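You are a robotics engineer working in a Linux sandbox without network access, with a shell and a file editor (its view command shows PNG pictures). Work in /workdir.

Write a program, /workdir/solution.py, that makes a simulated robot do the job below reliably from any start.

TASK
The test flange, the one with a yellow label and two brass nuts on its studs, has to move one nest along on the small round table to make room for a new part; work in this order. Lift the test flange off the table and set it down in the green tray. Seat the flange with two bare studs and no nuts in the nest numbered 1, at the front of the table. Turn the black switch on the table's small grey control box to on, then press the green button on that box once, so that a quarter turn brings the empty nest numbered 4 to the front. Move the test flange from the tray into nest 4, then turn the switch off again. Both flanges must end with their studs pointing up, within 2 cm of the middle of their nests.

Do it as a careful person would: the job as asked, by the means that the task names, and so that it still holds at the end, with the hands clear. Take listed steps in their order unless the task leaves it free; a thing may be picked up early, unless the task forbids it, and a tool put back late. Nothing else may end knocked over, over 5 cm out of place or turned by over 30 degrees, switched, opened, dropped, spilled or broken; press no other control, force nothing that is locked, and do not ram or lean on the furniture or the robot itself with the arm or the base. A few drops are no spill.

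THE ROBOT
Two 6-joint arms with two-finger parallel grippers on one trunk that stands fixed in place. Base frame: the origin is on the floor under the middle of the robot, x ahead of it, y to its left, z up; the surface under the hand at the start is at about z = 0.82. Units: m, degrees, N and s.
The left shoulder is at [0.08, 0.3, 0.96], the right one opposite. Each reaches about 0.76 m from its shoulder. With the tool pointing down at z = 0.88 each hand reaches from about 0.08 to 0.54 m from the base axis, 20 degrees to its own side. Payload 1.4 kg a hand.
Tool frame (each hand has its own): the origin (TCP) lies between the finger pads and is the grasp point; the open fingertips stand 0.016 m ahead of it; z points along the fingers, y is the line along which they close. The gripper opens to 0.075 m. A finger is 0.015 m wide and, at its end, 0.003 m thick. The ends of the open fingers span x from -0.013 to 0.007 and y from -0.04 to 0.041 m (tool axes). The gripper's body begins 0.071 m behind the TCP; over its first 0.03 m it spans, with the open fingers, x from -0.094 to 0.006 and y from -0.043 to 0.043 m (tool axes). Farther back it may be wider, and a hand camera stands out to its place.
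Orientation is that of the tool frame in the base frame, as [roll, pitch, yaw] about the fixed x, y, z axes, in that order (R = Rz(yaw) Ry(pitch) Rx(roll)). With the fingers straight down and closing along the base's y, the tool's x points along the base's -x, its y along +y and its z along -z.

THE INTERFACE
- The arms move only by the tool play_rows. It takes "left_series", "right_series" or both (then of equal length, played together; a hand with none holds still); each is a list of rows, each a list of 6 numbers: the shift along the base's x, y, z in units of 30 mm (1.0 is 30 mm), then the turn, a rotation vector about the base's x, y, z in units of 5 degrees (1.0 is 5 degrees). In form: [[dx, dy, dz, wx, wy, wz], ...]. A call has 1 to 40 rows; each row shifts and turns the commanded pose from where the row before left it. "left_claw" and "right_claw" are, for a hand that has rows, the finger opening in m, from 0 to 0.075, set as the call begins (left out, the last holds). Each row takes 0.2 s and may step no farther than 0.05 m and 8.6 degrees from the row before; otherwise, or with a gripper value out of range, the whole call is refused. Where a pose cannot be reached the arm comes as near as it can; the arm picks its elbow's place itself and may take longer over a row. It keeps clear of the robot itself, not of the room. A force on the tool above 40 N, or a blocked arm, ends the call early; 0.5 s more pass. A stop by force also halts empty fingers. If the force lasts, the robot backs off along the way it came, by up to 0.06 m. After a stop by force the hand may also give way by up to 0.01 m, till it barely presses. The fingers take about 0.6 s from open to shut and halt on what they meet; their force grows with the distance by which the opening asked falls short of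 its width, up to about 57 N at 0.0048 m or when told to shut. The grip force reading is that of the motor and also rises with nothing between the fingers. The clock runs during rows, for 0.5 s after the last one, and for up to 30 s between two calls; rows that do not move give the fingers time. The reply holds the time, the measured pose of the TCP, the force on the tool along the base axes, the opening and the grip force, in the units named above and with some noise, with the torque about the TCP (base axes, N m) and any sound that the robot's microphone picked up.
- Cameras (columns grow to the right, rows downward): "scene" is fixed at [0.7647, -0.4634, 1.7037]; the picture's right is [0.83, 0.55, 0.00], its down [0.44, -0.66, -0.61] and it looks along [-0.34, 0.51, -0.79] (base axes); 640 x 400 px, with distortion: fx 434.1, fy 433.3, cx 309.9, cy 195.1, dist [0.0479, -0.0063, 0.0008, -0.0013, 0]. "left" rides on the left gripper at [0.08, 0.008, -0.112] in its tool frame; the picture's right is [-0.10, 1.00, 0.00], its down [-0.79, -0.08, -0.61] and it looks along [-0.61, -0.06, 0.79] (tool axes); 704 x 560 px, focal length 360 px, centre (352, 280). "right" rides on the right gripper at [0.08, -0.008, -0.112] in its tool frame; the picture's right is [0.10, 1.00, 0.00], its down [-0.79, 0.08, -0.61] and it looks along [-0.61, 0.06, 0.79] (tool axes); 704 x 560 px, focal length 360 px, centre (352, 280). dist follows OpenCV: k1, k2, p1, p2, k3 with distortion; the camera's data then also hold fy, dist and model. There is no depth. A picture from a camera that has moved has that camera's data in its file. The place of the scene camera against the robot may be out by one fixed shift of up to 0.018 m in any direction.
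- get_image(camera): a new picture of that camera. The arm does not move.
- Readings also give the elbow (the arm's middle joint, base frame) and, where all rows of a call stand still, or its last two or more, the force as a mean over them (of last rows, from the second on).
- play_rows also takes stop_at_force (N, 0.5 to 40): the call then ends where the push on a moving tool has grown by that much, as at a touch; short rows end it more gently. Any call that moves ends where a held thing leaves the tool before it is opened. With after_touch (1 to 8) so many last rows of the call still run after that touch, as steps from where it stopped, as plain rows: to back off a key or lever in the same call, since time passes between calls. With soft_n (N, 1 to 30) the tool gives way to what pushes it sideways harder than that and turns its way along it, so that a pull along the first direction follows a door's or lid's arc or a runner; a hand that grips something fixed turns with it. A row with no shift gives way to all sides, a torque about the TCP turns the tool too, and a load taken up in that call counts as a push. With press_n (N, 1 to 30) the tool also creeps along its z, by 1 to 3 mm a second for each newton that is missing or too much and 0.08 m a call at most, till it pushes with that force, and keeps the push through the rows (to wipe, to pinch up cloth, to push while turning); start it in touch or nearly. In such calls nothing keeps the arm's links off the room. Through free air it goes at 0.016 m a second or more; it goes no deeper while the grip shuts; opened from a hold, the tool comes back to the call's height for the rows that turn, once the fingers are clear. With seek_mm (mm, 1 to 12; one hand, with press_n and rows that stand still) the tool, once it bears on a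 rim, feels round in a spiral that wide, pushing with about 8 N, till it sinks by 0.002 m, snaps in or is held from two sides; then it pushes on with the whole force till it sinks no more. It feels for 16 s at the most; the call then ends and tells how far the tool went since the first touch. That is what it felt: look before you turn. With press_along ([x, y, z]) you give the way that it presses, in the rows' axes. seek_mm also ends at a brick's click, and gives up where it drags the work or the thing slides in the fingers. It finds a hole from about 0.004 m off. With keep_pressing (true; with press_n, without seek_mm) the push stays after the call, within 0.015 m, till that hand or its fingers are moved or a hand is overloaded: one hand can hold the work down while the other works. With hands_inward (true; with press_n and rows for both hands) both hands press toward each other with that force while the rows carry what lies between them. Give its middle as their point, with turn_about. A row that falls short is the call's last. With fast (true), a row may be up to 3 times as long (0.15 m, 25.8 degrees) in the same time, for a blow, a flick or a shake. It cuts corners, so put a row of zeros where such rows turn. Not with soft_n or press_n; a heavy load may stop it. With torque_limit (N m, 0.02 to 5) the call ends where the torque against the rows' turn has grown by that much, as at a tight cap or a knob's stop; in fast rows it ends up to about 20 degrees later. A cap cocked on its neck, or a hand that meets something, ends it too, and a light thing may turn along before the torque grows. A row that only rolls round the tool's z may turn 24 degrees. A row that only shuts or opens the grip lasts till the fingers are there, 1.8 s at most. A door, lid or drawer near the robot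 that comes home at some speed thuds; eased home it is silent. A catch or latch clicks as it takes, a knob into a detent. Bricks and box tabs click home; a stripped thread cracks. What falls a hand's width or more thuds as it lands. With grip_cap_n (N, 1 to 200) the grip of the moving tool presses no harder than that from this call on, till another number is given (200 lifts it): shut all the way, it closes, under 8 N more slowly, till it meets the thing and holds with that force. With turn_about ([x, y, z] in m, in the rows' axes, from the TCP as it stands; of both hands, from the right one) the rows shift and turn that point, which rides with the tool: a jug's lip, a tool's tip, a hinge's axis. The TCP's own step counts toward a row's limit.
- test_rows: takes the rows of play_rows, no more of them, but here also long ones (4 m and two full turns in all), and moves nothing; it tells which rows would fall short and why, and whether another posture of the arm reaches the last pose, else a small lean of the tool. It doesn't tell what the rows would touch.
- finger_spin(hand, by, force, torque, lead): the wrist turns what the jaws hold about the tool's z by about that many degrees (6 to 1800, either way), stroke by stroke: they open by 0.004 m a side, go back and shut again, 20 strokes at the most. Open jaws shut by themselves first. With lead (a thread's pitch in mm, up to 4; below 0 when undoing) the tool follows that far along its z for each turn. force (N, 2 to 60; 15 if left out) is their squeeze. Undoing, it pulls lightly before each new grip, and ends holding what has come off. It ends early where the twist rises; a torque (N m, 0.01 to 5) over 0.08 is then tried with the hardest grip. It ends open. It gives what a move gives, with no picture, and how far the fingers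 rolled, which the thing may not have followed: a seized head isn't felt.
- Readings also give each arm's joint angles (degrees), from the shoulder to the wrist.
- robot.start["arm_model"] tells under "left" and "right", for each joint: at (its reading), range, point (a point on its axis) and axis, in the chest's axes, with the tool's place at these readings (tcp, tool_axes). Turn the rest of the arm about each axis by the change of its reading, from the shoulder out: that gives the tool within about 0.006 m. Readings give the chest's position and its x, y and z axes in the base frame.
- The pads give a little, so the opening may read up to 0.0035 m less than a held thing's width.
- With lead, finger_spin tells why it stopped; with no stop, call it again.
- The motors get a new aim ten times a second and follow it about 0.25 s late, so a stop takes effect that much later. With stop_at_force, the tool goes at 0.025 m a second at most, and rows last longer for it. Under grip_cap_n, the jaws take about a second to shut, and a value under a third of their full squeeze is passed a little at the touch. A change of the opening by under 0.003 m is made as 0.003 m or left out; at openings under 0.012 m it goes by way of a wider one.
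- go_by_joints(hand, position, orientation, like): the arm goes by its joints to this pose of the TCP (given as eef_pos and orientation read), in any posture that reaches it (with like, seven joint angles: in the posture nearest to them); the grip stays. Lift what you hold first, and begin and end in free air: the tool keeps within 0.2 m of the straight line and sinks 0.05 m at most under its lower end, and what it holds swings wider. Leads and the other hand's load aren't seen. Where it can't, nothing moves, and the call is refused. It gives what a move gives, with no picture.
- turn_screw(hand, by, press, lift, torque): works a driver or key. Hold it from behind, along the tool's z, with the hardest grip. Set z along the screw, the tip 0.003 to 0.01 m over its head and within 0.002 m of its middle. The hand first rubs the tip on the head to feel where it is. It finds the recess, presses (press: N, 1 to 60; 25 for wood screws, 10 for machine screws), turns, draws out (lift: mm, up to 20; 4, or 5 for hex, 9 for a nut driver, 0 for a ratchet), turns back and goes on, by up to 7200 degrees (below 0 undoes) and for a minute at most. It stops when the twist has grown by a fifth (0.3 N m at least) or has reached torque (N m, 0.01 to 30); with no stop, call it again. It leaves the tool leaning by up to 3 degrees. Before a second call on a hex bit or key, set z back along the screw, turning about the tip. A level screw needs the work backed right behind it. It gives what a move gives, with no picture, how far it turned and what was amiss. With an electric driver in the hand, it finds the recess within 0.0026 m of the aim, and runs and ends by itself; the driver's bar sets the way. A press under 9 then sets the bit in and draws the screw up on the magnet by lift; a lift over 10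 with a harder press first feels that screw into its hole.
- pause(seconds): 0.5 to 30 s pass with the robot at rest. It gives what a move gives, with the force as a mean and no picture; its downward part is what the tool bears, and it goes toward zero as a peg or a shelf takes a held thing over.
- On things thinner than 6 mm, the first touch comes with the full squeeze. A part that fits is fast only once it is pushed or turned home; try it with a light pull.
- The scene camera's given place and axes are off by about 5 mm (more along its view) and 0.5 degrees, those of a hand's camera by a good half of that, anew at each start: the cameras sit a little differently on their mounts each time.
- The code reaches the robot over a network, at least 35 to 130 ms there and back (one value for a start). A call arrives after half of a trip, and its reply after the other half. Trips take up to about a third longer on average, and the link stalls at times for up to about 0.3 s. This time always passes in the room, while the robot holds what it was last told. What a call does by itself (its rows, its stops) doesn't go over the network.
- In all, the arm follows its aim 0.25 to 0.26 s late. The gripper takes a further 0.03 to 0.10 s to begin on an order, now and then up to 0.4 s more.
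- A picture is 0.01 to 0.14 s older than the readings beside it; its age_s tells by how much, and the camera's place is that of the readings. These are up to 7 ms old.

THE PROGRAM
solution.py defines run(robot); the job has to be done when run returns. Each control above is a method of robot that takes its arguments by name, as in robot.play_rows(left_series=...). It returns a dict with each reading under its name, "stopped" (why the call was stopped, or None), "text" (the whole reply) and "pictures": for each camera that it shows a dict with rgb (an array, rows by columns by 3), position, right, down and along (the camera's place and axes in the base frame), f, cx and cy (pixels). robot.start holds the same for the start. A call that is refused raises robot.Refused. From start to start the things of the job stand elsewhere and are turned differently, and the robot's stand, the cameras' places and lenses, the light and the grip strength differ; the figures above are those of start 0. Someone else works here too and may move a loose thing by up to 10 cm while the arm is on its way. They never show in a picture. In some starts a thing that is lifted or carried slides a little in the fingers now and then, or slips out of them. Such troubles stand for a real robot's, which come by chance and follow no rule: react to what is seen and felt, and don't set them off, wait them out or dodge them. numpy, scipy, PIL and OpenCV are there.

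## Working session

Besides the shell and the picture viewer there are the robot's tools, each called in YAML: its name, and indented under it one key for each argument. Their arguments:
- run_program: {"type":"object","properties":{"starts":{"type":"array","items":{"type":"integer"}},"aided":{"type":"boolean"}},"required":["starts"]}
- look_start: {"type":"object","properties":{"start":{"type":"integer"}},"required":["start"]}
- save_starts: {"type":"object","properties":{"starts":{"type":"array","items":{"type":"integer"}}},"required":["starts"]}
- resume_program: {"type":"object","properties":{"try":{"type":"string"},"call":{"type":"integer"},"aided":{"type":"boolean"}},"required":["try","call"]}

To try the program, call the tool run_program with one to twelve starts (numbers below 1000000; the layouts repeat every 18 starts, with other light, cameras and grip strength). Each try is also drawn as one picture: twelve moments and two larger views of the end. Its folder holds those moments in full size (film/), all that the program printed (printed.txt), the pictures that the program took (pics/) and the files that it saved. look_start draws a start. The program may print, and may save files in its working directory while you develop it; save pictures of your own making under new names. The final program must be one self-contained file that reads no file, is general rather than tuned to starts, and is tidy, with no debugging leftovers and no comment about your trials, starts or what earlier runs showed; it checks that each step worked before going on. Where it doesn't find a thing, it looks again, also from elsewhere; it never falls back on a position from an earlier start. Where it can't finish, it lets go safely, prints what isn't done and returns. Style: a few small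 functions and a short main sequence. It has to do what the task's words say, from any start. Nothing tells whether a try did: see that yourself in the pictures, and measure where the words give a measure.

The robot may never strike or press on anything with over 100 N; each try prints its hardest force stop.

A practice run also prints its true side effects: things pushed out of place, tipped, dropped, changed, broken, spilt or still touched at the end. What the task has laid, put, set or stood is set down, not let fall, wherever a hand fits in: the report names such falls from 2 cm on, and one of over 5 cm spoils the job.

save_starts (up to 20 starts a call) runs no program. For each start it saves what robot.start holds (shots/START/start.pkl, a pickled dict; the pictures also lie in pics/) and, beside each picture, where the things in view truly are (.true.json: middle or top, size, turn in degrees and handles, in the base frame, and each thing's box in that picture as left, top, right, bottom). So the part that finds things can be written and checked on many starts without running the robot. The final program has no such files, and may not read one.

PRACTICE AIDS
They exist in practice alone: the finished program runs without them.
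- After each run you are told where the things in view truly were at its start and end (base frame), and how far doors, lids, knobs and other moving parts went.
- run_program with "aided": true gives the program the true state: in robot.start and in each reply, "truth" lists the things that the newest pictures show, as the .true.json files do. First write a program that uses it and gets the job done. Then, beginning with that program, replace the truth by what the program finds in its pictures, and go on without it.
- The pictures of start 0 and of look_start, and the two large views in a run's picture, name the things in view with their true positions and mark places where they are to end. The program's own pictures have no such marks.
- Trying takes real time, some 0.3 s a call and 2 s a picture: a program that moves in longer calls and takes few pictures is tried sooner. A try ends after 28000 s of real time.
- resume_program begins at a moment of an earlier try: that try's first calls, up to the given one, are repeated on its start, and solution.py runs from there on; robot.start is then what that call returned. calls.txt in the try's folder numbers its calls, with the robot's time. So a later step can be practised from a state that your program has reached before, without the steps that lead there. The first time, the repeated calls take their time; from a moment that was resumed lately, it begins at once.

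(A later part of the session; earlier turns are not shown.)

```bash
cd /workdir/dev; ls; wc -l s*.py; cat build.sh; cat s1_geom.py
```

```text
arm.py
b1.py
b2.py
b3.py
build.sh
clean.py
d1.pkl
d1.py
d10.py
d2.py
d3.py
d4.pkl
d4.py
d5.py
d6.py
d7.py
d8.py
d9.py
dd.py
devlib.py
ds.py
dv.py
e1.py
e2.py
explib.py
f1.py
f2.py
f3.py
fm.py
j1.py
j2.py
j3.py
j4.py
j5.py
kin.py
m1.py
n1.py
old
q1.py
s1_geom.py
s2_vis.py
s3_arm.py
s4_cell.py
s5_task.py
sheet.py
shim.py
st.py
t1.py
t10.py
t11.py
t12.py
t13.py
t2.py
t3.py
t4.py
t5.py
t6.py
t7.py
t8.py
t9.py
tipped.pkl
tune.py
ups.pkl
vf.py
vis.py
w1.py
x1.py
x1a.py
x2.py
x3.py
  256 s1_geom.py
  154 s2_vis.py
  196 s3_arm.py
  344 s4_cell.py
  308 s5_task.py
   16 sheet.py
   77 shim.py
   13 st.py
 1364 total
#!/bin/bash
cd /workdir/dev; cat s1_geom.py s2_vis.py s3_arm.py s4_cell.py s5_task.py > clean.py
if [ "$1" == clean ]; then cp clean.py ../solution.py; else cat clean.py shim.py $1 > ../solution.py; fi
python3 -c "import ast;ast.parse(open('../solution.py').read())"
"""Moves the test flange one nest along on the round table and seats the bare flange in its place.

Things are found by fitting their outlines to the edges in a picture. The round table is the common
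landmark for the three cameras. The arms are soft, so each aim allows for the load on the hand.
"""
from copy import copy
from dataclasses import dataclass
from functools import partial
from itertools import product

import cv2
import numpy as np
from numpy.linalg import inv, norm
from scipy.spatial import ConvexHull
from scipy.spatial.transform import Rotation

BENCH, TRAY_FLOOR, TRAY_RIM, BOX_TOP, TABLE_TOP = 0.82, 0.823, 0.86, 0.86, 0.888
TABLE_RADIUS, NEST_RADIUS = 0.19, 0.128
TRAY_HALF = np.array([0.13, 0.095])
STUD, STUD_TOP = 0.046, 0.034
BUTTON = np.array([0.0, -0.061, 0.009])
OFF, ON = 45.0, -45.0
TRAVEL_HEIGHT, TURNING_HEIGHT = 0.96, 1.02
LEAST_BEND, EASY_BEND = 21.0, 32.0
OPEN, AJAR = 0.075, 0.04
TIP, PINCH = np.array([0.006, 0, 0.016]), np.array([0.006, 0, 0.009])  # points on the fingers' lower edge


class Stuck(Exception):
    """A step cannot be finished."""


# ---------------------------------------------------------------- poses (4 x 4, single or stacked)

def pose(p=(0, 0, 0), R=np.eye(3)):
    T = np.zeros(np.broadcast_shapes(np.shape(p)[:-1], np.shape(R)[:-2]) + (4, 4))
    T[..., :3, :3], T[..., :3, 3], T[..., 3, 3] = R, p, 1
    return T


def turn(axes, angles):
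    return Rotation.from_euler(axes, angles, degrees=True).as_matrix()


def unit(v):
    return v / norm(v, axis=-1, keepdims=True)


def dot(a, b):
    return (a * b).sum(-1, keepdims=True)


def flat(x, y, z, yaw=0.0):
    return pose((x, y, z), turn("z", yaw))


def hand_pose(p, heading, lean):
    """Fingers down and then leaned outward toward the heading, closing level."""
    return pose(p, turn("ZY", np.stack(np.broadcast_arrays(heading, 180.0 - np.asarray(lean)), -1)))


def apply(T, X):
    return np.asarray(X, float) @ np.swapaxes(T[..., :3, :3], -1, -2) + (T[:3, 3] if T.ndim == 2 else T[:, None, :3, 3])


def nudge(T, d):
    """The pose shifted by d[:3] and turned on the spot by the rotation vector d[3:]."""
    return pose(T[..., :3, 3] + d[..., :3], Rotation.from_rotvec(d[..., 3:]).as_matrix() @ T[..., :3, :3])


def gap(A, B):
    return np.r_[A[:3, 3] - B[:3, 3], Rotation.from_matrix(A[:3, :3] @ B[:3, :3].T).as_rotvec()]


def lifted(T, dz):
    return pose((0, 0, dz)) @ T


def backed(T, distance):
    return T @ pose((0, 0, -distance))


def turned(T, yaws):
    """The pose turned on the spot about the upright by each of the yaws."""
    return nudge(T, np.radians(np.outer(yaws, np.eye(6)[5])))


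def apart(A, B):
    return norm(A[:2, 3] - B[:2, 3])


def yaw_of(T):
    return np.degrees(np.arctan2(T[1, 0], T[0, 0]))


def tilt_of(T):
    return np.degrees(np.arccos(np.clip(T[2, 2], -1, 1)))


def spread(across, height, tilt, yaw):
    return np.r_[across, across, height, np.radians([tilt, tilt, yaw])]


# ---------------------------------------------------------------- outlines
# An edge is a row of point (3), direction (3) and sign (1: darker on its left, -1: lighter, 0: either).
# A model gives the edges of a thing that show from an eye point, both in the thing's own frame.

def circle(x, y, r, n=72):
    a = np.arange(n) * 2 * np.pi / n
    return np.c_[x + r * np.cos(a), y + r * np.sin(a)]


def oblong(x, y, length, width, yaw=0.0):
    corners = np.array([[-1, -1, 0], [1, -1, 0], [1, 1, 0], [-1, 1, 0]]) * [length / 2, width / 2, 0]
    return apply(flat(x, y, 0, yaw), corners)[:, :2]


def hull(*parts):
    points = np.vstack(parts)
    return points[ConvexHull(points).vertices]


def prism(xy, *heights):
    return np.vstack([np.c_[xy, np.full(len(xy), z)] for z in heights])


def loop(xy, z, step, sign=1):
    xy = np.vstack([xy, xy[:1]])
    s = np.r_[0, np.cumsum(norm(np.diff(xy, axis=0), axis=1))]
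    n = max(4, round(s[-1] / step))
    at = (np.arange(n) + 0.5) * s[-1] / n
    a, b = (np.c_[np.interp(at + e, s, xy[:, 0]), np.interp(at + e, s, xy[:, 1])] for e in (-1e-4, 1e-4))
    return np.c_[(a + b) / 2, np.full(n, z), (b - a) / norm(b - a, axis=1)[:, None], np.zeros(n), np.full(n, sign)]


def placed(T, edges):
    return np.c_[apply(T, edges[:, :3]), edges[:, 3:6] @ T[:3, :3].T, edges[:, 6]]


def side(edges, eye, way, least=0.0):
    """The part of a loop that faces the eye (way 1) or faces away from it (way -1)."""
    to = eye[:2] - edges[:, :2]
    return edges[way * (to[:, 0] * edges[:, 4] - to[:, 1] * edges[:, 3]) > least * norm(to, axis=1)]


def uprights(xy, heights, eye, sign=1):
    """The left and right borders of an upright prism."""
    to = xy - eye[:2]
    ahead = to.mean(0)
    bearing = to @ [ahead[1], -ahead[0]] / (to @ ahead)
    return np.array([[*xy[i], z, 0, 0, k, sign] for k, i in ((1, bearing.argmax()), (-1, bearing.argmin())) for z in heights])


def not_behind(edges, eye, x, radius, height):
    """The edges that a post at (x, 0) does not hide."""
    ray = eye - edges[:, :3]
    t = (([x, 0] - edges[:, :2]) * ray[:, :2]).sum(1) / (ray[:, :2] ** 2).sum(1)
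    near = edges[:, :3] + t[:, None] * ray
    return edges[(t < 0) | (norm(near[:, :2] - [x, 0], axis=1) > radius) | (near[:, 2] > height)]


PLATE = hull(circle(0, 0, 0.0355), circle(STUD, 0, 0.0127), circle(-STUD, 0, 0.0127))
FLANGE = np.vstack([prism(PLATE, 0, 0.006)] + [prism(circle(x, 0, 0.004, 8), STUD_TOP) for x in (STUD, -STUD)])
FINGER = np.array([[-0.035, 0.002, -0.014], [-0.0064, 0.0006, 0.016], [0.006, 0.0006, 0.016],
                   [0.006, 0.0031, 0.016], [0.006, 0.006, -0.004], [0.006, 0.015, -0.03]])


def resting(R):
    """The poses of a flange that is turned by R and touches the height zero."""
    return pose((R[..., 2, :] @ FLANGE.T).min(-1)[..., None] * [0, 0, -1], R)


def flange_model(eye, nuts):
    return top_model(eye, nuts) if eye[2] > 0.003 else underside_model(eye, nuts)


def top_model(eye, nuts):
    close, bore = norm(eye) < 0.25, circle(0, 0, 0.0238)
    floor = side(loop(bore, 0, 0.005, -1), eye, -1, 0.5)
    floor = floor[norm(floor[:, :2] + (eye[:2] - floor[:, :2]) * 0.006 / max(eye[2], 0.007), axis=1) < 0.024]
    plate = [floor, side(loop(circle(0, 0, 0.0244), 0.006, 0.005, 0), eye, 1),
             side(loop(PLATE, 0.0058, 0.005, 0), eye, -1), side(loop(PLATE, 0.0004, 0.005, 0 if close else 1), eye, 1)]
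    if close:
        plate += [side(loop(PLATE, 0.0052, 0.005, -1), eye, 1, 0.2), side(loop(bore, 0.0042, 0.005), eye, -1, 0.3)]
    plate, posts = np.vstack(plate), []
    for x in (STUD, -STUD):
        plate = not_behind(plate, eye, x, 0.006, STUD_TOP)
        posts += [uprights(circle(x, 0, 0.0047), np.arange(0.017 if nuts else 0.010, 0.0315, 0.002 if close else 0.004), eye, 0),
                  side(loop(circle(x, 0, 0.0038), STUD_TOP + 0.0004, 0.002, 0), eye, -1, 0.3)]
        if nuts:
            plate, nut = not_behind(plate, eye, x, 0.011, 0.016), circle(x, 0, 0.0097, 6)
            posts += [side(loop(nut, 0.0062, 0.0032), eye, 1, 0.2), uprights(nut, (0.008, 0.010, 0.012), eye)]
            if close:
                posts.append(side(loop(nut, 0.014, 0.0032, -1), eye, 1, 0.2))
    return np.vstack([plate] + posts)


def underside_model(eye, nuts):
    plate = [side(loop(PLATE, 0.0003, 0.005, 0), eye, -1), side(loop(PLATE, 0.0056, 0.005, 0), eye, 1),
             side(loop(circle(0, 0, 0.0244), 0.0002, 0.005, 0), eye, 1)]
    beyond = [side(loop(circle(0, 0, 0.0238), 0.0056, 0.005, 0), eye, -1, 0.5)]
    for x in (STUD, -STUD):
        beyond += [uprights(circle(x, 0, 0.0047), np.arange(0.016 if nuts else 0.008, 0.0325, 0.003), eye, 0),
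                   side(loop(circle(x, 0, 0.004), STUD_TOP, 0.003, 0), eye, 1, 0.3)]
        if nuts:
            beyond.append(uprights(circle(x, 0, 0.009), (0.008, 0.012), eye, 0))
    beyond = np.vstack(beyond)
    crossing = beyond[:, :2] + (eye[:2] - beyond[:, :2]) * (beyond[:, 2:3] - 0.003) / (beyond[:, 2:3] - eye[2])
    sides = ConvexHull(PLATE).equations
    clear = (norm(crossing, axis=1) < 0.0235) | ((crossing @ sides[:, :2].T + sides[:, 2]).max(1) > 0.002)
    return np.vstack(plate + [beyond[clear]])


def ring_model(eye):
    """The dark ring that shows in an empty nest."""
    return np.vstack([loop(circle(0, 0, 0.034), 0, 0.006), loop(circle(0, 0, 0.024), 0, 0.006, -1)])


def table_model(eye):
    quarter = [loop(oblong(-0.066, 0, 0.022, 0.022), 0, 0.0055)]
    for a, b in product((1, -1), repeat=2):
        quarter.append(loop(oblong(a * 0.029 - NEST_RADIUS, b * 0.038, 0.007, 0.028, a * b * 29), 0.001, 0.007))
    quarters = [placed(flat(0, 0, 0, yaw), np.vstack(quarter)) for yaw in (0, 90, 180, 270)]
    return np.vstack(quarters + [loop(circle(0, 0, TABLE_RADIUS, 180), -0.0005, 0.012, 0), loop(circle(0, 0, 0.03), 0.001, 0.008)])


def tray_model(eye):
    rim, foot = (hull(*[circle(x, y, 0.014) for x, y in oblong(0, 0, *(2 * TRAY_HALF - less))]) for less in (0.029, 0.037))
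    return np.vstack([side(loop(rim, TRAY_RIM - BENCH, 0.008), eye, -1), side(loop(foot, 0, 0.008), eye, 1)])


def box_model(eye):
    """Display, labels, button and the foot of the switch, about the axis of the switch."""
    button = circle(*BUTTON[:2], 0.0108)
    return np.vstack([loop(oblong(0.0533, -0.0272, 0.0196, 0.0888), 0, 0.005),
                      loop(oblong(-0.0265, 0, 0.0104, 0.046), 0, 0.006, -1),
                      loop(oblong(-0.0223, BUTTON[1], 0.0104, 0.042), 0, 0.006, -1),
                      side(loop(button, 0.0083, 0.003), eye, -1), side(loop(button, 0.0016, 0.003), eye, 1),
                      side(loop(circle(0, 0, 0.0133), 0.002, 0.003), eye, 1)])


def blade_model(eye):
    blade = hull(oblong(0, 0, 0.0307, 0.0045), oblong(0, 0, 0.0272, 0.008))
    return np.vstack([side(loop(blade, 0.0233, 0.002), eye, -1), uprights(blade, np.linspace(0.012, 0.021, 6), eye),
                      loop(oblong(0.0076, 0, 0.0107, 0.0027), 0.025, 0.0015, -1)])


def fingers_model(eye):
    edges = []
    for k in (1, -1):
        corners = (FINGER + [0, OPEN / 2, 0]) * [1, k, 1]
        for a, b, n in zip(corners, corners[1:], (10, 4, 2, 7, 8)):
            edges += [[*(a + (i + 0.5) / n * (b - a)), *((b - a) / norm(b - a)), -k] for i in range(n)]
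    return np.array(edges)
```

```bash
cd /workdir/dev; cat s2_vis.py
```

```text
# ---------------------------------------------------------------- fitting outlines to pictures

@dataclass
class Fit:
    pose: np.ndarray
    support: float
    shown: float


def ranked(fits):
    return sorted(fits, key=lambda fit: -fit.support * fit.shown)


def first_good(fits, least):
    return next((fit.pose for fit in fits if fit.support > least and fit.shown > 0.4), None)


def camera_pose(picture):
    axes = np.array([picture["right"], picture["down"], picture["along"]]).T
    return pose(picture["position"], Rotation.from_matrix(axes).as_matrix())


class View:
    """A picture with its camera's pose, its gradients, and a mask of where it shows the room."""

    def __init__(self, picture, T, green=False):
        self.picture, self.T = picture, T
        self.K = np.array([[picture["f"], 0, picture["cx"] - 0.5], [0, picture.get("fy", picture["f"]), picture["cy"] - 0.5], [0, 0, 1]])
        rgb = cv2.undistort(np.ascontiguousarray(picture["rgb"], np.uint8), self.K, np.array(picture.get("dist", np.zeros(5)), float))
        self.colour = np.log(cv2.GaussianBlur(np.float32(rgb), (0, 0), 0.8) + 20)
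        shade = np.maximum(self.colour[..., 0], self.colour[..., 2]) - self.colour[..., 1] if green else self.colour.min(2)
        self.gx, self.gy = cv2.Sobel(shade, -1, 1, 0, scale=0.125), cv2.Sobel(shade, -1, 0, 1, scale=0.125)
        self.free = np.pad(np.ones(np.subtract(shade.shape, 6), np.uint8), 3)

    def green(self):
        """The same view with the edges of green things only."""
        view = View(self.picture, self.T, green=True)
        view.free = self.free
        return view

    def without(self, bodies):
        """The same view with the hull of each set of points masked."""
        view = copy(self)
        view.free = self.free.copy()
        for points in bodies:
            points = points[apply(inv(self.T), points)[:, 2] > 0.01]
            if len(points):
                outline = [cv2.convexHull(np.int32(self.project(points)))]
                cv2.fillPoly(view.free, outline, 0)
                cv2.polylines(view.free, outline, True, 0, 7)
        return view

    def eye(self, T):
        return apply(inv(T), self.T[:3, 3])

    def slant(self, T):
        """1 where the camera looks square onto the plane z = 0 of the pose, 0 where it looks along it."""
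        return np.abs(dot(unit(self.T[:3, 3] - T[..., :3, 3]), T[..., :3, 2]))[..., 0]

    def project(self, X):
        c = (X - self.T[:3, 3]) @ self.T[:3, :3]
        return c[..., :2] / np.maximum(c[..., 2:], 0.01) * self.K.diagonal()[:2] + self.K[:2, 2]

    def ground(self, uv, z):
        ray = self.T[:3, :3] @ inv(self.K) @ [*uv, 1]
        return self.T[:3, 3] + ray * (z - self.T[2, 3]) / ray[2]

    def normals(self, X, D):
        uv = self.project(X)
        d = self.project(X + 1e-4 * D) - uv
        return uv, d[..., ::-1] * [-1, 1] / (norm(d, axis=-1, keepdims=True) + 1e-12)

    @staticmethod
    def sample(image, uv):
        grid = np.float32(uv).reshape(len(uv), -1, 2)
        return cv2.remap(image, grid, None, cv2.INTER_LINEAR).reshape(uv.shape[:-1] + image.shape[2:])

    def match(self, edges, reach):
        """For each edge: pixel, normal, offset to the best edge of the picture, its merit, and whether it shows."""
        uv, n = self.normals(edges[:, :3], edges[:, 3:6])
        offsets = np.arange(-2 * reach, 2 * reach + 0.01, 0.25 if reach < 3 else 0.5)
        line = uv[:, None] + offsets[:, None] * n[:, None]
        gx, gy = self.sample(self.gx, line), self.sample(self.gy, line)
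        g = gx * n[:, :1] + gy * n[:, 1:]
        g = np.where(edges[:, 6:] == 0, np.abs(g), g * edges[:, 6:]).clip(0)
        peak = np.pad((g[:, 1:-1] >= g[:, :-2]) & (g[:, 1:-1] > g[:, 2:]), ((0, 0), (1, 1))) * self.sample(self.free, line)
        size = np.hypot(gx, gy) + 1e-6
        merit = peak * g ** 2 / (size ** 2 + 0.02 ** 2) * (g / size) ** 4 * np.exp(-0.5 * (offsets / reach) ** 2)
        best = np.argmax(merit * np.sqrt(g), 1)
        return uv, n, offsets[best], merit[np.arange(len(edges)), best], self.sample(self.free, uv) > 0

    def support(self, model, T, reach=1.0):
        *_, merit, shown = self.match(placed(T, model(self.eye(T))), reach)
        return merit[shown].sum() / max(1, shown.sum()), shown.mean()

    def refine(self, model, T, prior, sigma, reach):
        """Pulls the model onto the picture's edges from up to about reach pixels away."""
        for reach in np.geomspace(reach, 1, 7):
            edges = placed(T, model(self.eye(T)))
            uv, n, offset, merit, shown = self.match(edges, reach)
            slope = np.stack([((self.project(edges[:, :3] + 1e-5 * e) - uv) * n).sum(1) / 1e-5 for e in np.eye(3)], 1)
            J, step = np.c_[slope, np.cross(edges[:, :3] - T[:3, 3], slope)], np.zeros(6)
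            for _ in range(4):
                w = shown * merit / (1 + ((offset - J @ step) / (0.6 * reach)) ** 2) / max(1.5, reach) ** 2
                step = np.linalg.solve(J.T @ (J * w[:, None]) + np.diag(sigma ** -2.0), J.T @ (w * offset) - gap(T, prior) / sigma ** 2)
            T = nudge(T, step)
        return Fit(T, *self.support(model, T))

    def edge_maps(self, reach):
        """How clearly an edge of each of 16 directions lies within reach of each pixel: signed, then unsigned."""
        size = np.hypot(self.gx, self.gy) + 1e-6
        strength = self.free * size ** 2 / (size ** 2 + 0.025 ** 2)
        disc = cv2.getStructuringElement(cv2.MORPH_ELLIPSE, (2 * reach + 1,) * 2)
        maps = []
        for a in np.arange(16) * np.pi / 8:
            along = ((self.gx * np.cos(a) + self.gy * np.sin(a)) / size).clip(0) ** 16
            maps.append(cv2.blur(cv2.dilate(np.float32(strength * along), disc), (reach | 1,) * 2))
        signed = np.array(maps)
        unsigned = np.maximum(signed, np.roll(signed, 8, 0))
        return np.concatenate([m - 0.7 * m.mean(0) for m in (signed, unsigned)]) * self.free

    def best_nudges(self, maps, model, T, nudges, count):
        edges = model(self.eye(T))
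        edges = edges[np.linspace(0, len(edges) - 1, min(len(edges), 130)).astype(int)]
        scores = []
        for part in np.array_split(nudges, 1 + len(nudges) // 3000):
            poses = nudge(T, part)
            ways = edges[:, 3:6] * np.where(edges[:, 6:] < 0, -1, 1) @ np.swapaxes(poses[:, :3, :3], 1, 2)
            uv, n = self.normals(apply(poses, edges[:, :3]), ways)
            k = np.rint(np.arctan2(n[..., 1], n[..., 0]) * 8 / np.pi).astype(int) % 16 + 16 * (edges[:, 6] == 0)
            u, v = (np.rint(uv[..., i]).clip(0, maps.shape[2 - i] - 1).astype(int) for i in (0, 1))
            scores.extend(maps[k, v, u].mean(1))
        best = np.argsort(scores)[:-count - 1:-1]
        return list(zip(np.take(scores, best), nudge(T, nudges[best])))

    def search(self, model, guesses, span, slack=0.004, samples=20000):
        """The best fits within span of one guess or of several; the best comes first."""
        rng, guesses = np.random.default_rng(0), guesses.reshape(-1, 4, 4)
        reach = int(np.clip(round(slack * self.K[0, 0] / norm(self.eye(guesses[0]))), 1, 8))
        maps, rough, distinct = self.edge_maps(reach), [], []
        for prior in guesses:
            nudges = rng.uniform(-1, 1, (samples // len(guesses), 6)) * span
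            rough += [(score, T, prior) for score, T in self.best_nudges(maps, model, prior, nudges, max(2, 60 // len(guesses)))]
        for score, T, prior in sorted(rough, key=lambda r: -r[0]):
            if len(distinct) < 24 and all(apart(T, U) > 2 * slack or norm(gap(T, U)[3:]) > 0.2 for _, U, _ in distinct):
                distinct.append((score, T, prior))
        for i, (score, T, prior) in enumerate(distinct):
            for scale in (1, 0.7, 0.5):
                nudges = rng.normal(size=(200, 6)) * scale * np.minimum(span / 2, spread(slack, slack, 1.7, 3.5))
                (score, T), = self.best_nudges(maps, model, T, np.vstack([np.zeros(6), nudges]), 1)
            distinct[i] = score, T, prior
        return ranked(self.refine(model, T, prior, 0.7 * span, reach) for _, T, prior in sorted(distinct, key=lambda r: -r[0])[:6])
```

```bash
cd /workdir/dev; cat s3_arm.py
```

```text
# ---------------------------------------------------------------- one arm

STIFFNESS = np.array([80, 80, 80, 10, 10, 10])  # N m per rad, from the shoulder to the tool's roll
FINGER_HULL = np.vstack([FINGER, [[0.007, 0.034, -0.058], [-0.075, 0.002, -0.058], [-0.075, 0.034, -0.058]]])
BODY_HULL = np.array(list(product((0.007, -0.094), (-0.075, 0.075), (-0.058, -0.085))))


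class Arm:
    """Poses are those of the fingers in the room. They differ from what the motors read by self.errors:
    an angle for each joint, then a small shift and turn of the tool, learnt from looking at the round table."""

    def __init__(self, robot, hand, readings):
        self.robot, self.hand, self.readings = robot, hand, readings
        self.errors, self.load = np.zeros(12), None
        self.doubt = np.diag(np.r_[np.radians([0.7, 1.3, 1.8, 2.2, 2, 2.5]), spread(0.002, 0.003, 0.3, 0.3)] ** 2)
        self.aim = self.target = self.read()
        model = readings["arm_model"][hand]
        points = np.array(model["point"]) + readings["chest position"]
        axis = np.array(model["axis"][5])
        wrist = points[5] + (points[6] - points[5]) @ axis * axis
        self.base = np.r_[points[0, :2], points[1, 2]]
        self.links = [norm(b - a) for a, b in zip([self.base, *points[[1, 3, 4]]], [*points[[1, 3, 4]], wrist])]
        self.wrist = np.array(model["tool_axes"]) @ (wrist - model["tcp"] - readings["chest position"])
        picture = robot.start["pictures"][hand]
        mount = inv(self.read()) @ camera_pose(picture)
        fingers = View(picture, mount).refine(fingers_model, np.eye(4), np.eye(4), spread(0.003, 0.003, 0.3, 0.3), 9)
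        self.lens = inv(fingers.pose) @ mount if fingers.support > 0.5 else mount

    def reading(self, name):
        return self.readings[f"{self.hand}_{name}"]

    def read(self):
        return pose(self.reading("eef_pos"), turn("xyz", self.reading("orientation")))

    def holds(self):
        return self.reading("opening") > 0.003

    def bearing(self, p):
        return np.degrees(np.arctan2(p[..., 1] - self.base[1], p[..., 0] - self.base[0]))

    def posture(self, read):
        """For poses as read: the elbow's bend in degrees (0 where a joint is at its limit), and how the tool
        shifts and turns with each of the twelve errors."""
        offset, upper, fore, hand = self.links
        R, up = read[..., :3, :3], np.array([0.0, 0.0, 1.0])
        wrist, z = read[..., :3, 3] + R @ self.wrist, R[..., 2]
        out = unit((wrist - self.base) * [1, 1, 0])
        across = np.cross(up, out)
        link = unit(z - dot(z, across) * across)
        shoulder, knuckle, swing = self.base + offset * out, wrist - hand * link, np.cross(across, link)
        u, h = dot(knuckle - shoulder, out), dot(knuckle - shoulder, up)
        bend = np.arccos(((u ** 2 + h ** 2 - upper ** 2 - fore ** 2) / (2 * upper * fore)).clip(-1, 1))
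        rise = np.arctan2(u, h) - np.arctan2(fore * np.sin(bend), upper + fore * np.cos(bend))
        elbow = shoulder + upper * (np.sin(rise) * out + np.cos(rise) * up)
        pitch = np.degrees(np.pi - np.arctan2(dot(link, out), -dot(link, up)) - rise - bend) - 13.75
        free = (bend < 2.7) & (np.abs(pitch) < 83) & (np.abs(dot(z, across)) < 0.9) & (dot(swing, R[..., 0]) > -0.2) & (u > 0.03)
        joints = [(self.base, up + 0 * z), (shoulder, across), (elbow, across), (knuckle, across), (wrist, swing), (wrist, z)]
        columns = [(np.cross(axis, read[..., :3, 3] - pivot), axis) for pivot, axis in joints]
        columns += [(R[..., i], 0 * z) for i in range(3)] + [(0 * z, R[..., i]) for i in range(3)]
        return (np.degrees(bend) * free)[..., 0], np.stack([np.concatenate(column, -1) for column in columns], -1)

    def truly(self, read):
        return nudge(read, self.posture(read)[1] @ self.errors)

    def tool(self):
        return self.truly(self.read())

    def as_read(self, T):
        read = T
        for _ in range(3):
            read = nudge(T, -self.posture(read)[1] @ self.errors)
        return read

    def bend(self, T):
        return self.posture(self.as_read(T))[0]

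    def reaches(self, T):
        """With the elbow nearly straight, the arm misses its aims and friction reads as a large force."""
        return self.bend(T) > LEAST_BEND

    def raised(self, T, height):
        """The pose raised to at least that height, and drawn back as far as the arm's reach asks."""
        back = np.arange(0, 0.1, 0.003)[:, None] * unit(np.r_[self.base[:2] - T[:2, 3], 0])
        poses = pose(back) @ lifted(T, max(0.0, height - T[2, 3]))
        return poses[self.reaches(poses).argmax()]

    def over(self, T, height=0.055):
        return self.raised(T, T[2, 3] + height)

    def aim_for(self, T):
        """The pose to command so that the joints give way to T under the load (upward force, point on the tool)."""
        read = self.as_read(T)
        if self.load is None:
            return read
        force, J = np.array([0, 0, self.load[0]]), self.posture(read)[1][:, :6]
        return nudge(read, -J @ (np.r_[force, np.cross(T[:3, :3] @ self.load[1], force)] @ J / STIFFNESS))

    def play(self, aims, step=0.03, claw=None, rest=0):
        """Runs the commanded pose through the aims; false if the move ended early."""
        rows = []
        for aim in aims:
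            d = gap(aim, self.aim)
            n = int(np.ceil(max(norm(d[:3]) / step, norm(d[3:]) / (3.5 * step), 1e-9)))
            rows += [list(np.r_[d[:3] / 0.03, np.degrees(d[3:]) / 5] / n)] * n
            self.aim = aim
        rows += [[0.0] * 6] * rest
        grip = {} if claw is None else {f"{self.hand}_claw": claw}
        for first in range(0, len(rows), 40):
            self.readings.update(self.robot.play_rows(**{f"{self.hand}_series": rows[first:first + 40]}, **grip))
            if self.readings["stopped"] or "out of reach" in self.readings["text"]:
                self.recover()
                return False
        return True

    def recover(self):
        """After a move that ended early, commands a known pose a little above the hand."""
        if not self.holds():
            self.load = None
        self.target = self.raised(self.tool(), self.tool()[2, 3] + 0.015)
        self.aim = self.aim_for(self.target)
        angles = Rotation.from_matrix(self.aim[:3, :3]).as_euler("xyz", degrees=True)
        try:
            self.readings.update(self.robot.go_by_joints(hand=self.hand, position=list(self.aim[:3, 3]), orientation=list(angles),
                                                         like=self.reading("joint angles")))
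        except self.robot.Refused:
            self.target = self.tool()
            self.aim = self.aim_for(self.target)

    def move(self, *targets, **how):
        self.target = targets[-1]
        return self.play([self.aim_for(T) for T in targets], **how)

    def travel(self, T, **how):
        """Goes to T by way of the travel height, unless it is close by."""
        near = norm(gap(T, self.target) * [1, 1, 0, 0.15, 0.15, 0.15]) < 0.045
        return self.move(*([] if near else [self.raised(U, TRAVEL_HEIGHT) for U in (self.target, T)]), T, **how)

    def settle(self, across=0.002, height=0.002):
        """Takes out what friction has left between the hand and its target, harder where the hand sticks."""
        last = np.inf
        for _ in range(6):
            d = gap(self.target, self.tool())
            if norm(d[:2]) < across and abs(d[2]) < height:
                break
            last, d[2] = d[2], d[2] * (1.6 if abs(d[2] - last) < 0.001 else 0.85)
            aim = nudge(self.aim, d)
            if norm(gap(aim, self.aim_for(self.target))[:3]) > 0.035 or not self.play([aim]):
                return False
        return True

    def descend(self, T, **within):
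        """Comes down to T from above; the hand may overshoot, so the last bit is left to settling."""
        if not self.move(lifted(T, 0.006), step=0.012):
            return False
        self.target = T
        return self.settle(**within)

    def fingers(self, opening):
        return self.play([], claw=opening, rest=3)

    def look(self):
        """A view from the hand's camera, taken with the hand at rest and with the gripper masked."""
        self.play([], rest=1)
        picture = self.robot.get_image(camera=self.hand)["pictures"][self.hand]
        finger = FINGER_HULL + [0, self.reading("opening") / 2, 0]
        view = View(picture, self.lens).without([finger, finger * [1, -1, 1], BODY_HULL])
        view.T = self.tool() @ self.lens
        return view

    def correct(self, view, seen, true, across=0.0007):
        """Refines the errors so that a landmark appears where it truly is; gives where it appears then."""
        tool, target = view.T @ inv(self.lens), self.as_read(self.target)
        read, local, before = self.as_read(tool), inv(tool) @ seen, self.errors
        H = self.posture(read)[1]
        H[:3] += np.cross(H[3:].T, true[:3, 3] - read[:3, 3]).T
        self.doubt[6:, 6:] += np.diag(spread(0.001, 0.001, 0.1, 0.1) ** 2)
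        gain = self.doubt @ H.T @ inv(H @ self.doubt @ H.T + np.diag(spread(across, 0.0007, 0.25, 0.25) ** 2))
        for _ in range(3):
            self.errors = before + gain @ (gap(true, self.truly(read) @ local) + H @ (self.errors - before))
        self.doubt -= gain @ H @ self.doubt
        view.T, self.target = self.truly(read) @ self.lens, self.truly(target)
        return self.truly(read) @ local

    def vantage(self, p, distance, height, lean, swing=0.0):
        """A pose from which the hand's camera sees the point p."""
        heading = self.bearing(p) + swing
        spot = np.r_[p[:2] - distance * turn("z", heading)[:2, 0], height]
        poses = hand_pose(spot, heading, np.arange(lean, 60, 2.0))
        return self.raised(poses[(self.bend(poses) > EASY_BEND).argmax()], height)

    def park(self):
        home = hand_pose([0.33, 1.1 * self.base[1], 1.02], 0, 25)
        if norm(gap(home, self.target)) > 0.03:
            self.travel(home, claw=OPEN)
```

```bash
cd /workdir/dev; cat s4_cell.py
```

```text
# ---------------------------------------------------------------- the work cell: where things are

@dataclass
class Flange:
    name: str
    nuts: bool
    weight: float
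    tip_height: float
    pose: np.ndarray = None

    @property
    def model(self):
        return partial(flange_model, nuts=self.nuts)


BOX, BOX_HALF = flat(0.012, -0.025, 0), np.array([0.056, 0.066])
UPRIGHT = turned(np.eye(4), range(0, 180, 12))
STUDS_DOWN = turned(resting(turn("x", 138.4)), range(0, 360, 12))
ANY_WAY = resting(np.array([R for R in Rotation.random(1600, random_state=0).as_matrix() if R[2, 2] > -0.85]))


def outside(T, half, points):
    """How far the points lie outside an upright oblong block; negative within it."""
    q = np.abs((points[..., :2] - T[:2, 3]) @ T[:2, :2]) - half
    return norm(q.clip(0), axis=-1) + q.max(-1).clip(None, 0)


class Cell:
    def __init__(self, robot):
        self.robot = robot
        self.readings = dict(robot.start)
        self.arms = [Arm(robot, hand, self.readings) for hand in ("left", "right")]
        self.test, self.bare = Flange("test flange", True, 2.3, 0.0165), Flange("bare flange", False, 2.1, 0.0125)
        self.table = self.tray = self.box = None
        self.scene_shift = np.eye(4)

    def scene(self, parked=True):
        for arm in self.arms if parked else ():
            arm.park()
        picture = self.robot.get_image(camera="scene")["pictures"]["scene"]
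        return View(picture, self.scene_shift @ camera_pose(picture))

    def arm_for(self, T):
        return min(self.arms, key=lambda arm: norm(arm.base[:2] - T[:2, 3]))

    def other_arm(self, arm):
        return self.arms[arm is self.arms[0]]

    def other_flange(self, flange):
        return self.bare if flange is self.test else self.test

    def nest(self, quarters=0):
        """The nest that stands so many quarter turns on from the front, as the pose of a flange in it."""
        return self.table @ flat(0, 0, 0, 90 * quarters) @ flat(-NEST_RADIUS, 0, 0, 90)

    def floor_at(self, T):
        if apart(T, self.table) < TABLE_RADIUS and T[2, 3] > TABLE_TOP - 0.015:
            return TABLE_TOP
        return TRAY_FLOOR if self.tray is not None and outside(self.tray, TRAY_HALF, T[:3, 3]) < 0 else BENCH

    def align(self, arm, view):
        """Corrects the arm's errors on the round table; false if the table does not show."""
        seen = first_good(view.search(table_model, self.table, spread(0.012, 0.01, 1.5, 2), slack=0.005, samples=4000), 0.42)
        if seen is None:
            seen = first_good(view.search(table_model, self.table, spread(0.04, 0.03, 4, 5), slack=0.007), 0.45)
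        if seen is not None:
            arm.correct(view, seen, self.table)
        return seen is not None

    def find_table(self):
        """Finds the round table and brings all three cameras into line with it; gives their views."""
        for _ in range(3):
            scene = self.scene()
            seen = first_good(scene.search(table_model, turned(flat(0.75, 0, TABLE_TOP), (-12, 0, 12)), spread(0.25, 0.001, 0.3, 6), 0.007, 50000), 0.35)
            if seen is not None:
                break
        else:
            raise Stuck("the round table is not to be seen")
        seen = scene.refine(table_model, seen, seen, spread(0.03, 0.012, 0.5, 3), 1.5).pose
        views, sights = zip(*[self.sight_table(arm, flat(*seen[:2, 3], TABLE_TOP, yaw_of(seen))) for arm in self.arms])
        self.table = flat(*np.mean(sights, 0)[:2, 3], TABLE_TOP, yaw_of(seen))
        self.scene_shift = pose(self.table[:3, 3] - seen[:3, 3])
        scene.T = self.scene_shift @ scene.T
        for arm, view, sight in zip(self.arms, views, sights):
            arm.correct(view, sight, self.table)
        return [scene, *views]

    def sight_table(self, arm, guess):
        for distance, height in ((0.34, 1.02), (0.30, 1.05), (0.38, 1.0)):
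            arm.travel(arm.vantage(guess[:3, 3], distance, height, 30))
            view = arm.look()
            seen = first_good(view.search(table_model, guess, spread(0.055, 0.045, 6, 7), slack=0.007, samples=50000), 0.45)
            if seen is not None:
                return view, arm.correct(view, seen, guess, across=0.012)
        raise Stuck(f"the {arm.hand} hand does not see the round table")

    def views(self, near):
        """Ever new views of a place: from the nearer hand, from the other one and from the scene camera."""
        nearer = self.arm_for(near)
        for arm in (nearer, self.other_arm(nearer)):
            self.other_arm(arm).park()
            for distance, swing in ((0.12, 0), (0.12, 35), (0.12, -35), (0.04, 0)):
                arm.travel(arm.vantage(near[:3, 3], distance, self.floor_at(near) + 0.18, 10, swing), claw=OPEN)
                yield arm.look()
            yield self.scene()

    def spot_tray(self, view, guess=None):
        view = view.green()
        if guess is not None:
            fits = view.search(tray_model, guess, spread(0.015, 0.006, 1, 4), slack=0.004, samples=2000)
            return first_good(fits, 0.4)
        green = view.colour[..., 1] - np.maximum(view.colour[..., 0], view.colour[..., 2]) > 0.15
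        count, _, stats, middles = cv2.connectedComponentsWithStats(np.uint8(green))
        if count < 2:
            return None
        x, y, _ = view.ground(middles[1 + stats[1:, cv2.CC_STAT_AREA].argmax()], BENCH + 0.015)
        return first_good(view.search(tray_model, turned(flat(x, y, BENCH), range(0, 180, 10)), spread(0.07, 0.003, 0.5, 5), 0.007, 30000), 0.35)

    def check_tray(self, view):
        """Updates the tray's pose; true if it had not moved."""
        before, seen = self.tray, self.spot_tray(view, self.tray)
        if seen is None:
            seen = self.spot_tray(self.scene(parked=False))
        if seen is not None:
            self.tray = seen
        return apart(self.tray, before) < 0.012

    def spot_box(self, view):
        fits = view.search(box_model, turned(flat(0.6, -0.2, BOX_TOP), (-14, 0, 14)), spread(0.25, 0.003, 0.5, 7), 0.004, 60000)
        colours = [view.sample(view.colour, view.project(apply(fit.pose, [BUTTON])))[0] for fit in fits]
        return first_good([fit for fit, (r, g, b) in zip(fits, colours) if g > max(r, b) + 0.1], 0.4)

    def check_box(self, view):
        """Updates the box's pose from a close view; false if it does not show there."""
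        seen = first_good(view.search(box_model, self.box, spread(0.025, 0.015, 3, 4), slack=0.003, samples=8000), 0.45)
        if seen is not None:
            self.box = seen
        return seen is not None

    def is_flange(self, view, flange, fit):
        """Whether a fit rests on something and, if the foot of a stud shows, has brass nuts or none as it should."""
        T, eye = fit.pose, view.eye(fit.pose)
        if view.slant(T) < 0.2 or abs(apply(T, FLANGE)[:, 2].min() - self.floor_at(T)) > 0.02:
            return False
        nuts = np.vstack([side(loop(circle(x, 0, 0.008), z, 0.004), eye, 1) for x in (STUD, -STUD) for z in (0.009, 0.012)])
        pixels = [view.project(apply(T, edges[:, :3])) for edges in (nuts, loop(PLATE * 1.2, 0, 0.01))]
        warmth = [(view.sample(view.colour, uv) @ [1, 0, -1])[view.sample(view.free, uv) > 0] for uv in pixels]
        if eye[2] < 0.02 or min(map(len, warmth)) < 5:
            return True
        return (np.median(warmth[0]) - np.median(warmth[1]) > 0.2) == flange.nuts

    def cleared(self, view, flange, T):
        """The view without the things that can hide a flange near T or be taken for it."""
        others = (self.nest(1), self.nest(2), self.nest(3), self.other_flange(flange).pose)
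        bodies = [apply(U, FLANGE) for U in others if U is not None and apart(U, T) > 0.03]
        if T[2, 3] < TABLE_TOP - 0.015:
            bodies += [apply(self.table, prism(circle(0, 0, TABLE_RADIUS), 0, -0.012)), apply(self.box @ BOX, prism(oblong(0, 0, *(2 * BOX_HALF)), 0, BENCH - BOX_TOP))]
        return view.without(bodies)

    def walls_between(self, eye, T):
        corners = apply(self.tray, prism(oblong(0, 0, *(2 * TRAY_HALF)), 0))
        return [prism(np.linspace(a, b, 12)[:, :2], BENCH, TRAY_RIM) for a, b in zip(corners, np.roll(corners, -1, 0))
                if np.cross(eye - a, b - a)[2] * np.cross(T[:3, 3] - a, b - a)[2] < 0]

    def spot_flange(self, view, flange, guess):
        """The flange close to where it is thought to be."""
        view = self.cleared(view, flange, guess)
        if self.floor_at(guess) < TABLE_TOP:
            view = view.without(self.walls_between(view.T[:3, 3], guess))
        fits = view.search(flange.model, guess, spread(0.015, 0.007, 5, 8), slack=0.002, samples=30000)
        return first_good([fit for fit in fits if self.is_flange(view, flange, fit)], 0.45)

    def seek_flange(self, view, flange, near, within, rests):
        """The flange anywhere within that distance, resting in one of these ways on the bench, in the tray or on the round table."""
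        tiles = near[:2, 3] + list(product(np.arange(0.04 - within, within, 0.08), repeat=2))
        beyond, fits = norm(tiles - self.table[:2, 3], axis=1) - TABLE_RADIUS, []
        for z, spots in ((BENCH, tiles[beyond > -0.06]), (TABLE_TOP, tiles[beyond < 0.03])):
            guesses = (pose(prism(spots, z))[:, None] @ rests).reshape(-1, 4, 4)
            guesses = guesses[view.slant(guesses) > 0.25]
            if len(guesses):
                clear = self.cleared(view, flange, flat(*near[:2, 3], z))
                found = clear.search(flange.model, guesses, spread(0.042, 0.004, 5, 6), 0.004, 200 * len(guesses))
                fits += [fit for fit in found if self.is_flange(clear, flange, fit)]
        return ranked(fits)

    def seek_upright(self, view, flange, near, within):
        return first_good(self.seek_flange(view, flange, near, within, UPRIGHT), 0.42)

    def seek_stray(self, view, flange, near):
        """A flange that was moved or has fallen: upright, studs down, or leaning where studs down fits in part."""
        upright, fallen = (self.seek_flange(view, flange, near, 0.2, rests) for rests in (UPRIGHT, STUDS_DOWN))
        rough = first_good(fallen, max([0.45] + [fit.support + 0.1 for fit in upright[:1]]))
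        if rough is None:
            return first_good(upright, 0.42)
        return first_good(ranked(fallen + self.seek_flange(view, flange, rough, 0.04, ANY_WAY)), 0.55)

    def find(self, what, spot, near, first_views=()):
        """Tries spot on the views at hand and then on new ones."""
        for views in (first_views, self.views(near)):
            for view in views:
                found = spot(view)
                if found is not None:
                    return found
        raise Stuck(f"the {what} is not to be seen")

    def survey(self):
        scene, *hands = self.find_table()
        front, bench = self.nest(), self.table @ flat(-0.32, 0, BENCH - TABLE_TOP)
        self.tray = self.find("green tray", self.spot_tray, bench @ flat(0, 0.2, 0), [scene])
        self.box = self.find("control box", self.spot_box, bench @ flat(0.1, -0.2, 0), [scene])
        self.test.pose = self.find(self.test.name, partial(self.seek_upright, flange=self.test, near=front, within=0.12), front, hands)
        self.bare.pose = self.find(self.bare.name, partial(self.seek_upright, flange=self.bare, near=bench, within=0.24), bench, [scene])

    def room(self, points, flange):
        """How far each row of points keeps from the furniture and the other flange; sideways distance counts half."""
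        other = self.other_flange(flange)
        tray, z = outside(self.tray, TRAY_HALF, points), points[..., 2]
        blocks = [(np.abs(tray + 0.003) - 0.003, TRAY_RIM), (tray, TRAY_FLOOR),
                  (norm(points[..., :2] - self.table[:2, 3], axis=-1) - TABLE_RADIUS, TABLE_TOP),
                  (outside(self.box @ BOX, BOX_HALF, points), BOX_TOP + 0.025),
                  (outside(other.pose, [0.055, 0.03], points), other.pose[2, 3] + STUD_TOP),
                  (points[..., 0] - 0.13, 1.0)]
        return np.min([z - BENCH] + [np.maximum(away / 2, z - top) for away, top in blocks], axis=(0, -1))


# ---------------------------------------------------------------- choosing grips and places

HAND = np.array([[0.006, k * y, z] for k in (1, -1) for y, z in ((0.024, 0.016), (0.026, 0), (0.032, -0.015), (0.04, -0.03), (0.054, -0.058), (0.05, -0.085))]
                + [[x, k * y, z] for k in (1, -1) for x, y, z in ((-0.006, 0.023, 0.016), (-0.035, 0.024, -0.014), (-0.075, 0.05, -0.058), (-0.094, 0.043, -0.085))]
                + [[x, 0, -0.121] for x in (0.03, 0.045, 0.06, 0.072)]
                + [[x, y, z] for x, z in ((0.088, -0.108), (0.1, -0.124), (0.072, -0.121)) for y in (-0.02, 0.02)])


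@dataclass
class Grips:
    """Poses of the hand in the flange's frame, their costs, and the fingers' opening on the way in."""
    poses: np.ndarray
    costs: np.ndarray
    opening: float


def hand_costs(cell, arm, flange, poses):
    """Infinite where the hand cannot be; else the higher, the tighter, the more askew and the more stretched it is."""
    costs, bend = np.full(len(poses), np.inf), arm.bend(poses)
    reached = bend > LEAST_BEND
    T = poses[reached]
    room = cell.room(apply(T, HAND), flange)
    askew = np.abs(T[:, 2, 1]) + np.abs(np.sin(np.arctan2(-T[:, 0, 1], T[:, 1, 1]) - np.radians(arm.bearing(T[:, :3, 3]))))
    cost = 0.022 / room.clip(0.001, 0.011) - 2 + 2 * askew + (EASY_BEND - bend[reached]).clip(0) / 4
    costs[reached] = np.where(room > 0.002, cost, np.inf)
    return costs


def rocked(T, angle):
    """The flange stood on one long side by that angle, which lifts the hand's camera clear."""
    return T @ resting(turn("x", angle))


def nest_places(cell):
    options = list(product((0, 180), (0, 6, -6, 15, -15, 30, -30, 50, -50, 70, -70), (0, 5, -5, 10, -10)))
    poses = [rocked(cell.nest() @ flat(0, 0, 0, half + yaw), rock) for half, yaw, rock in options]
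    return np.array(poses), np.array([abs(yaw) / 2 + abs(rock) / 2 for _, yaw, rock in options])


def tray_places(cell):
    shifts = np.array(list(product(np.arange(-0.075, 0.08, 0.0125), np.arange(-0.0375, 0.04, 0.0125), [TRAY_FLOOR - BENCH])))
    poses, costs = [], []
    for yaw, rock in product(range(0, 360, 10), (0, 5, -5, 10, -10, 15, -15)):
        T = flat(*cell.tray[:2, 3], BENCH, yaw_of(cell.tray)) @ pose(shifts) @ rocked(flat(0, 0, 0, yaw), rock)
        rim = apply(T, np.c_[PLATE, np.zeros(len(PLATE))][::4])
        margin = np.minimum(-outside(cell.tray, TRAY_HALF - 0.005, rim), norm(rim[..., :2] - cell.table[:2, 3], axis=-1) - TABLE_RADIUS).min(1)
        poses.append(T[margin > 0.012])
        costs.append(((0.03 - margin).clip(0) / 0.005 + norm(shifts, axis=1) / 0.1 + abs(rock) / 4)[margin > 0.012])
    return np.concatenate(poses), np.concatenate(costs)


def spare_places(cell, flange, arm):
    """Free spots on that arm's side: the flange as nearly upright as can be, or else studs down with its raised side to the robot."""
    shifts = np.array(list(product(np.arange(-0.08, 0.11, 0.02), np.arange(-0.2, 0.21, 0.02))))
    spots = [flat(x, y, BENCH) for x, y in cell.nest()[:2, 3] + [-0.22, arm.base[1] / 3] + shifts]
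    spots = np.array([lifted(T, cell.floor_at(T) - BENCH) for T in spots])
    room = cell.room(apply(spots, prism(circle(0, 0, 0.06, 48), 0.03)), flange)
    costs = 0.1 / room.clip(0.001, 0.02) + norm(shifts, axis=1) / 0.03
    best = [i for i in np.argsort(costs)[:40] if room[i] > 0.005]
    rests = np.concatenate([turned(rocked(np.eye(4), k * angle), range(0, 360, 15)) for k in (1, -1) for angle in (5, 35, 45, 55, 138.4)])
    up = rests[:, :3, 2]
    rest_costs = np.where(up[:, 2] > 0, np.degrees(np.arccos(up[:, 2])) / 3, 100 + 40 * up[:, 0])
    return (spots[best, None] @ rests).reshape(-1, 4, 4), (costs[best, None] + rest_costs).ravel()


def stud_grips(arm, flange):
    end, swing, lean = np.array(list(product((STUD, -STUD), range(-70, 71, 7), range(30, 74, 2)))).T
    on_stud = np.c_[end, 0 * end, flange.tip_height + (TIP[2] - PINCH[2]) * np.cos(np.radians(lean))]
    poses = hand_pose(on_stud, arm.bearing(flange.pose[:3, 3]) - yaw_of(flange.pose) + swing, lean) @ pose(-PINCH)
    return Grips(poses, lean / 5 if tilt_of(flange.pose) < 35 else lean + np.inf, AJAR)


def face_grips():
    """The fingers on both faces of the plate, at one of its long sides."""
    half, along, slant, roll = np.array(list(product((0, 180), (0, 0.015, -0.015), range(-40, 41, 10), (0, 180)))).T
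    poses = pose(np.c_[along, 0.03 - np.abs(along) / 5, 0.003 + 0 * along], turn("ZXZ", np.c_[slant, 90 + 0 * slant, roll]))
    return Grips(pose(R=turn("z", half[:, None])) @ poses, np.abs(slant) / 10 + np.abs(along) / 0.005, AJAR)


def bore_grips():
    """From the underside, one finger in the bore and the other round an end of the plate."""
    half, slant, roll = np.array(list(product((0, 180), range(-30, 31, 10), (90, -90)))).T
    poses = pose(R=turn("z", half[:, None])) @ pose((0.04, 0, 0.003), turn("ZY", np.c_[roll, slant]))
    return Grips(backed(poses, 0.005), 10 + np.abs(slant) / 8, 0.062)


def best_place(cell, arm, flange, held, places):
    """The cost and the pose of the hand for setting down a flange that it holds at the pose held."""
    poses = places[0] @ inv(held)
    costs = places[1] + hand_costs(cell, arm, flange, poses)
    return costs.min(), poses[costs.argmin()]


def best_grip(cell, arm, flange, grips, places):
    """The cost and the pose of the hand for the grip that best suits both the flange and the places; None if none fits."""
    costs, least, best = grips.costs + hand_costs(cell, arm, flange, flange.pose @ grips.poses), np.inf, None
    for i in np.argsort(costs):
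        if costs[i] + places[1].min() >= least:
            break
        total = costs[i] + min(places[1].max() + 20, best_place(cell, arm, flange, inv(grips.poses[i]), places)[0])
        if total < least:
            least, best = total, flange.pose @ grips.poses[i]
    return least, best


def stud_grip(cell, arm, flange):
    return best_grip(cell, arm, flange, stud_grips(arm, flange), nest_places(cell))[1]


def watching_pose(cell, watcher, other_hand, swing):
    """A pose from which the watcher's camera sees the front nest, well clear of the other hand."""
    extent, nest = np.vstack([HAND, BODY_HULL, [[0, 0, -0.2]]]), cell.nest()[:3, 3]
    for distance, more in product(np.arange(0.16, 0.3, 0.02), (0, 12)):
        T = watcher.vantage(nest, distance, 1.0, 30, -(swing + more) * np.sign(watcher.base[1]))
        if norm(apply(T, extent)[:, None] - apply(other_hand, extent), axis=2).min() > 0.1:
            break
    return T
```

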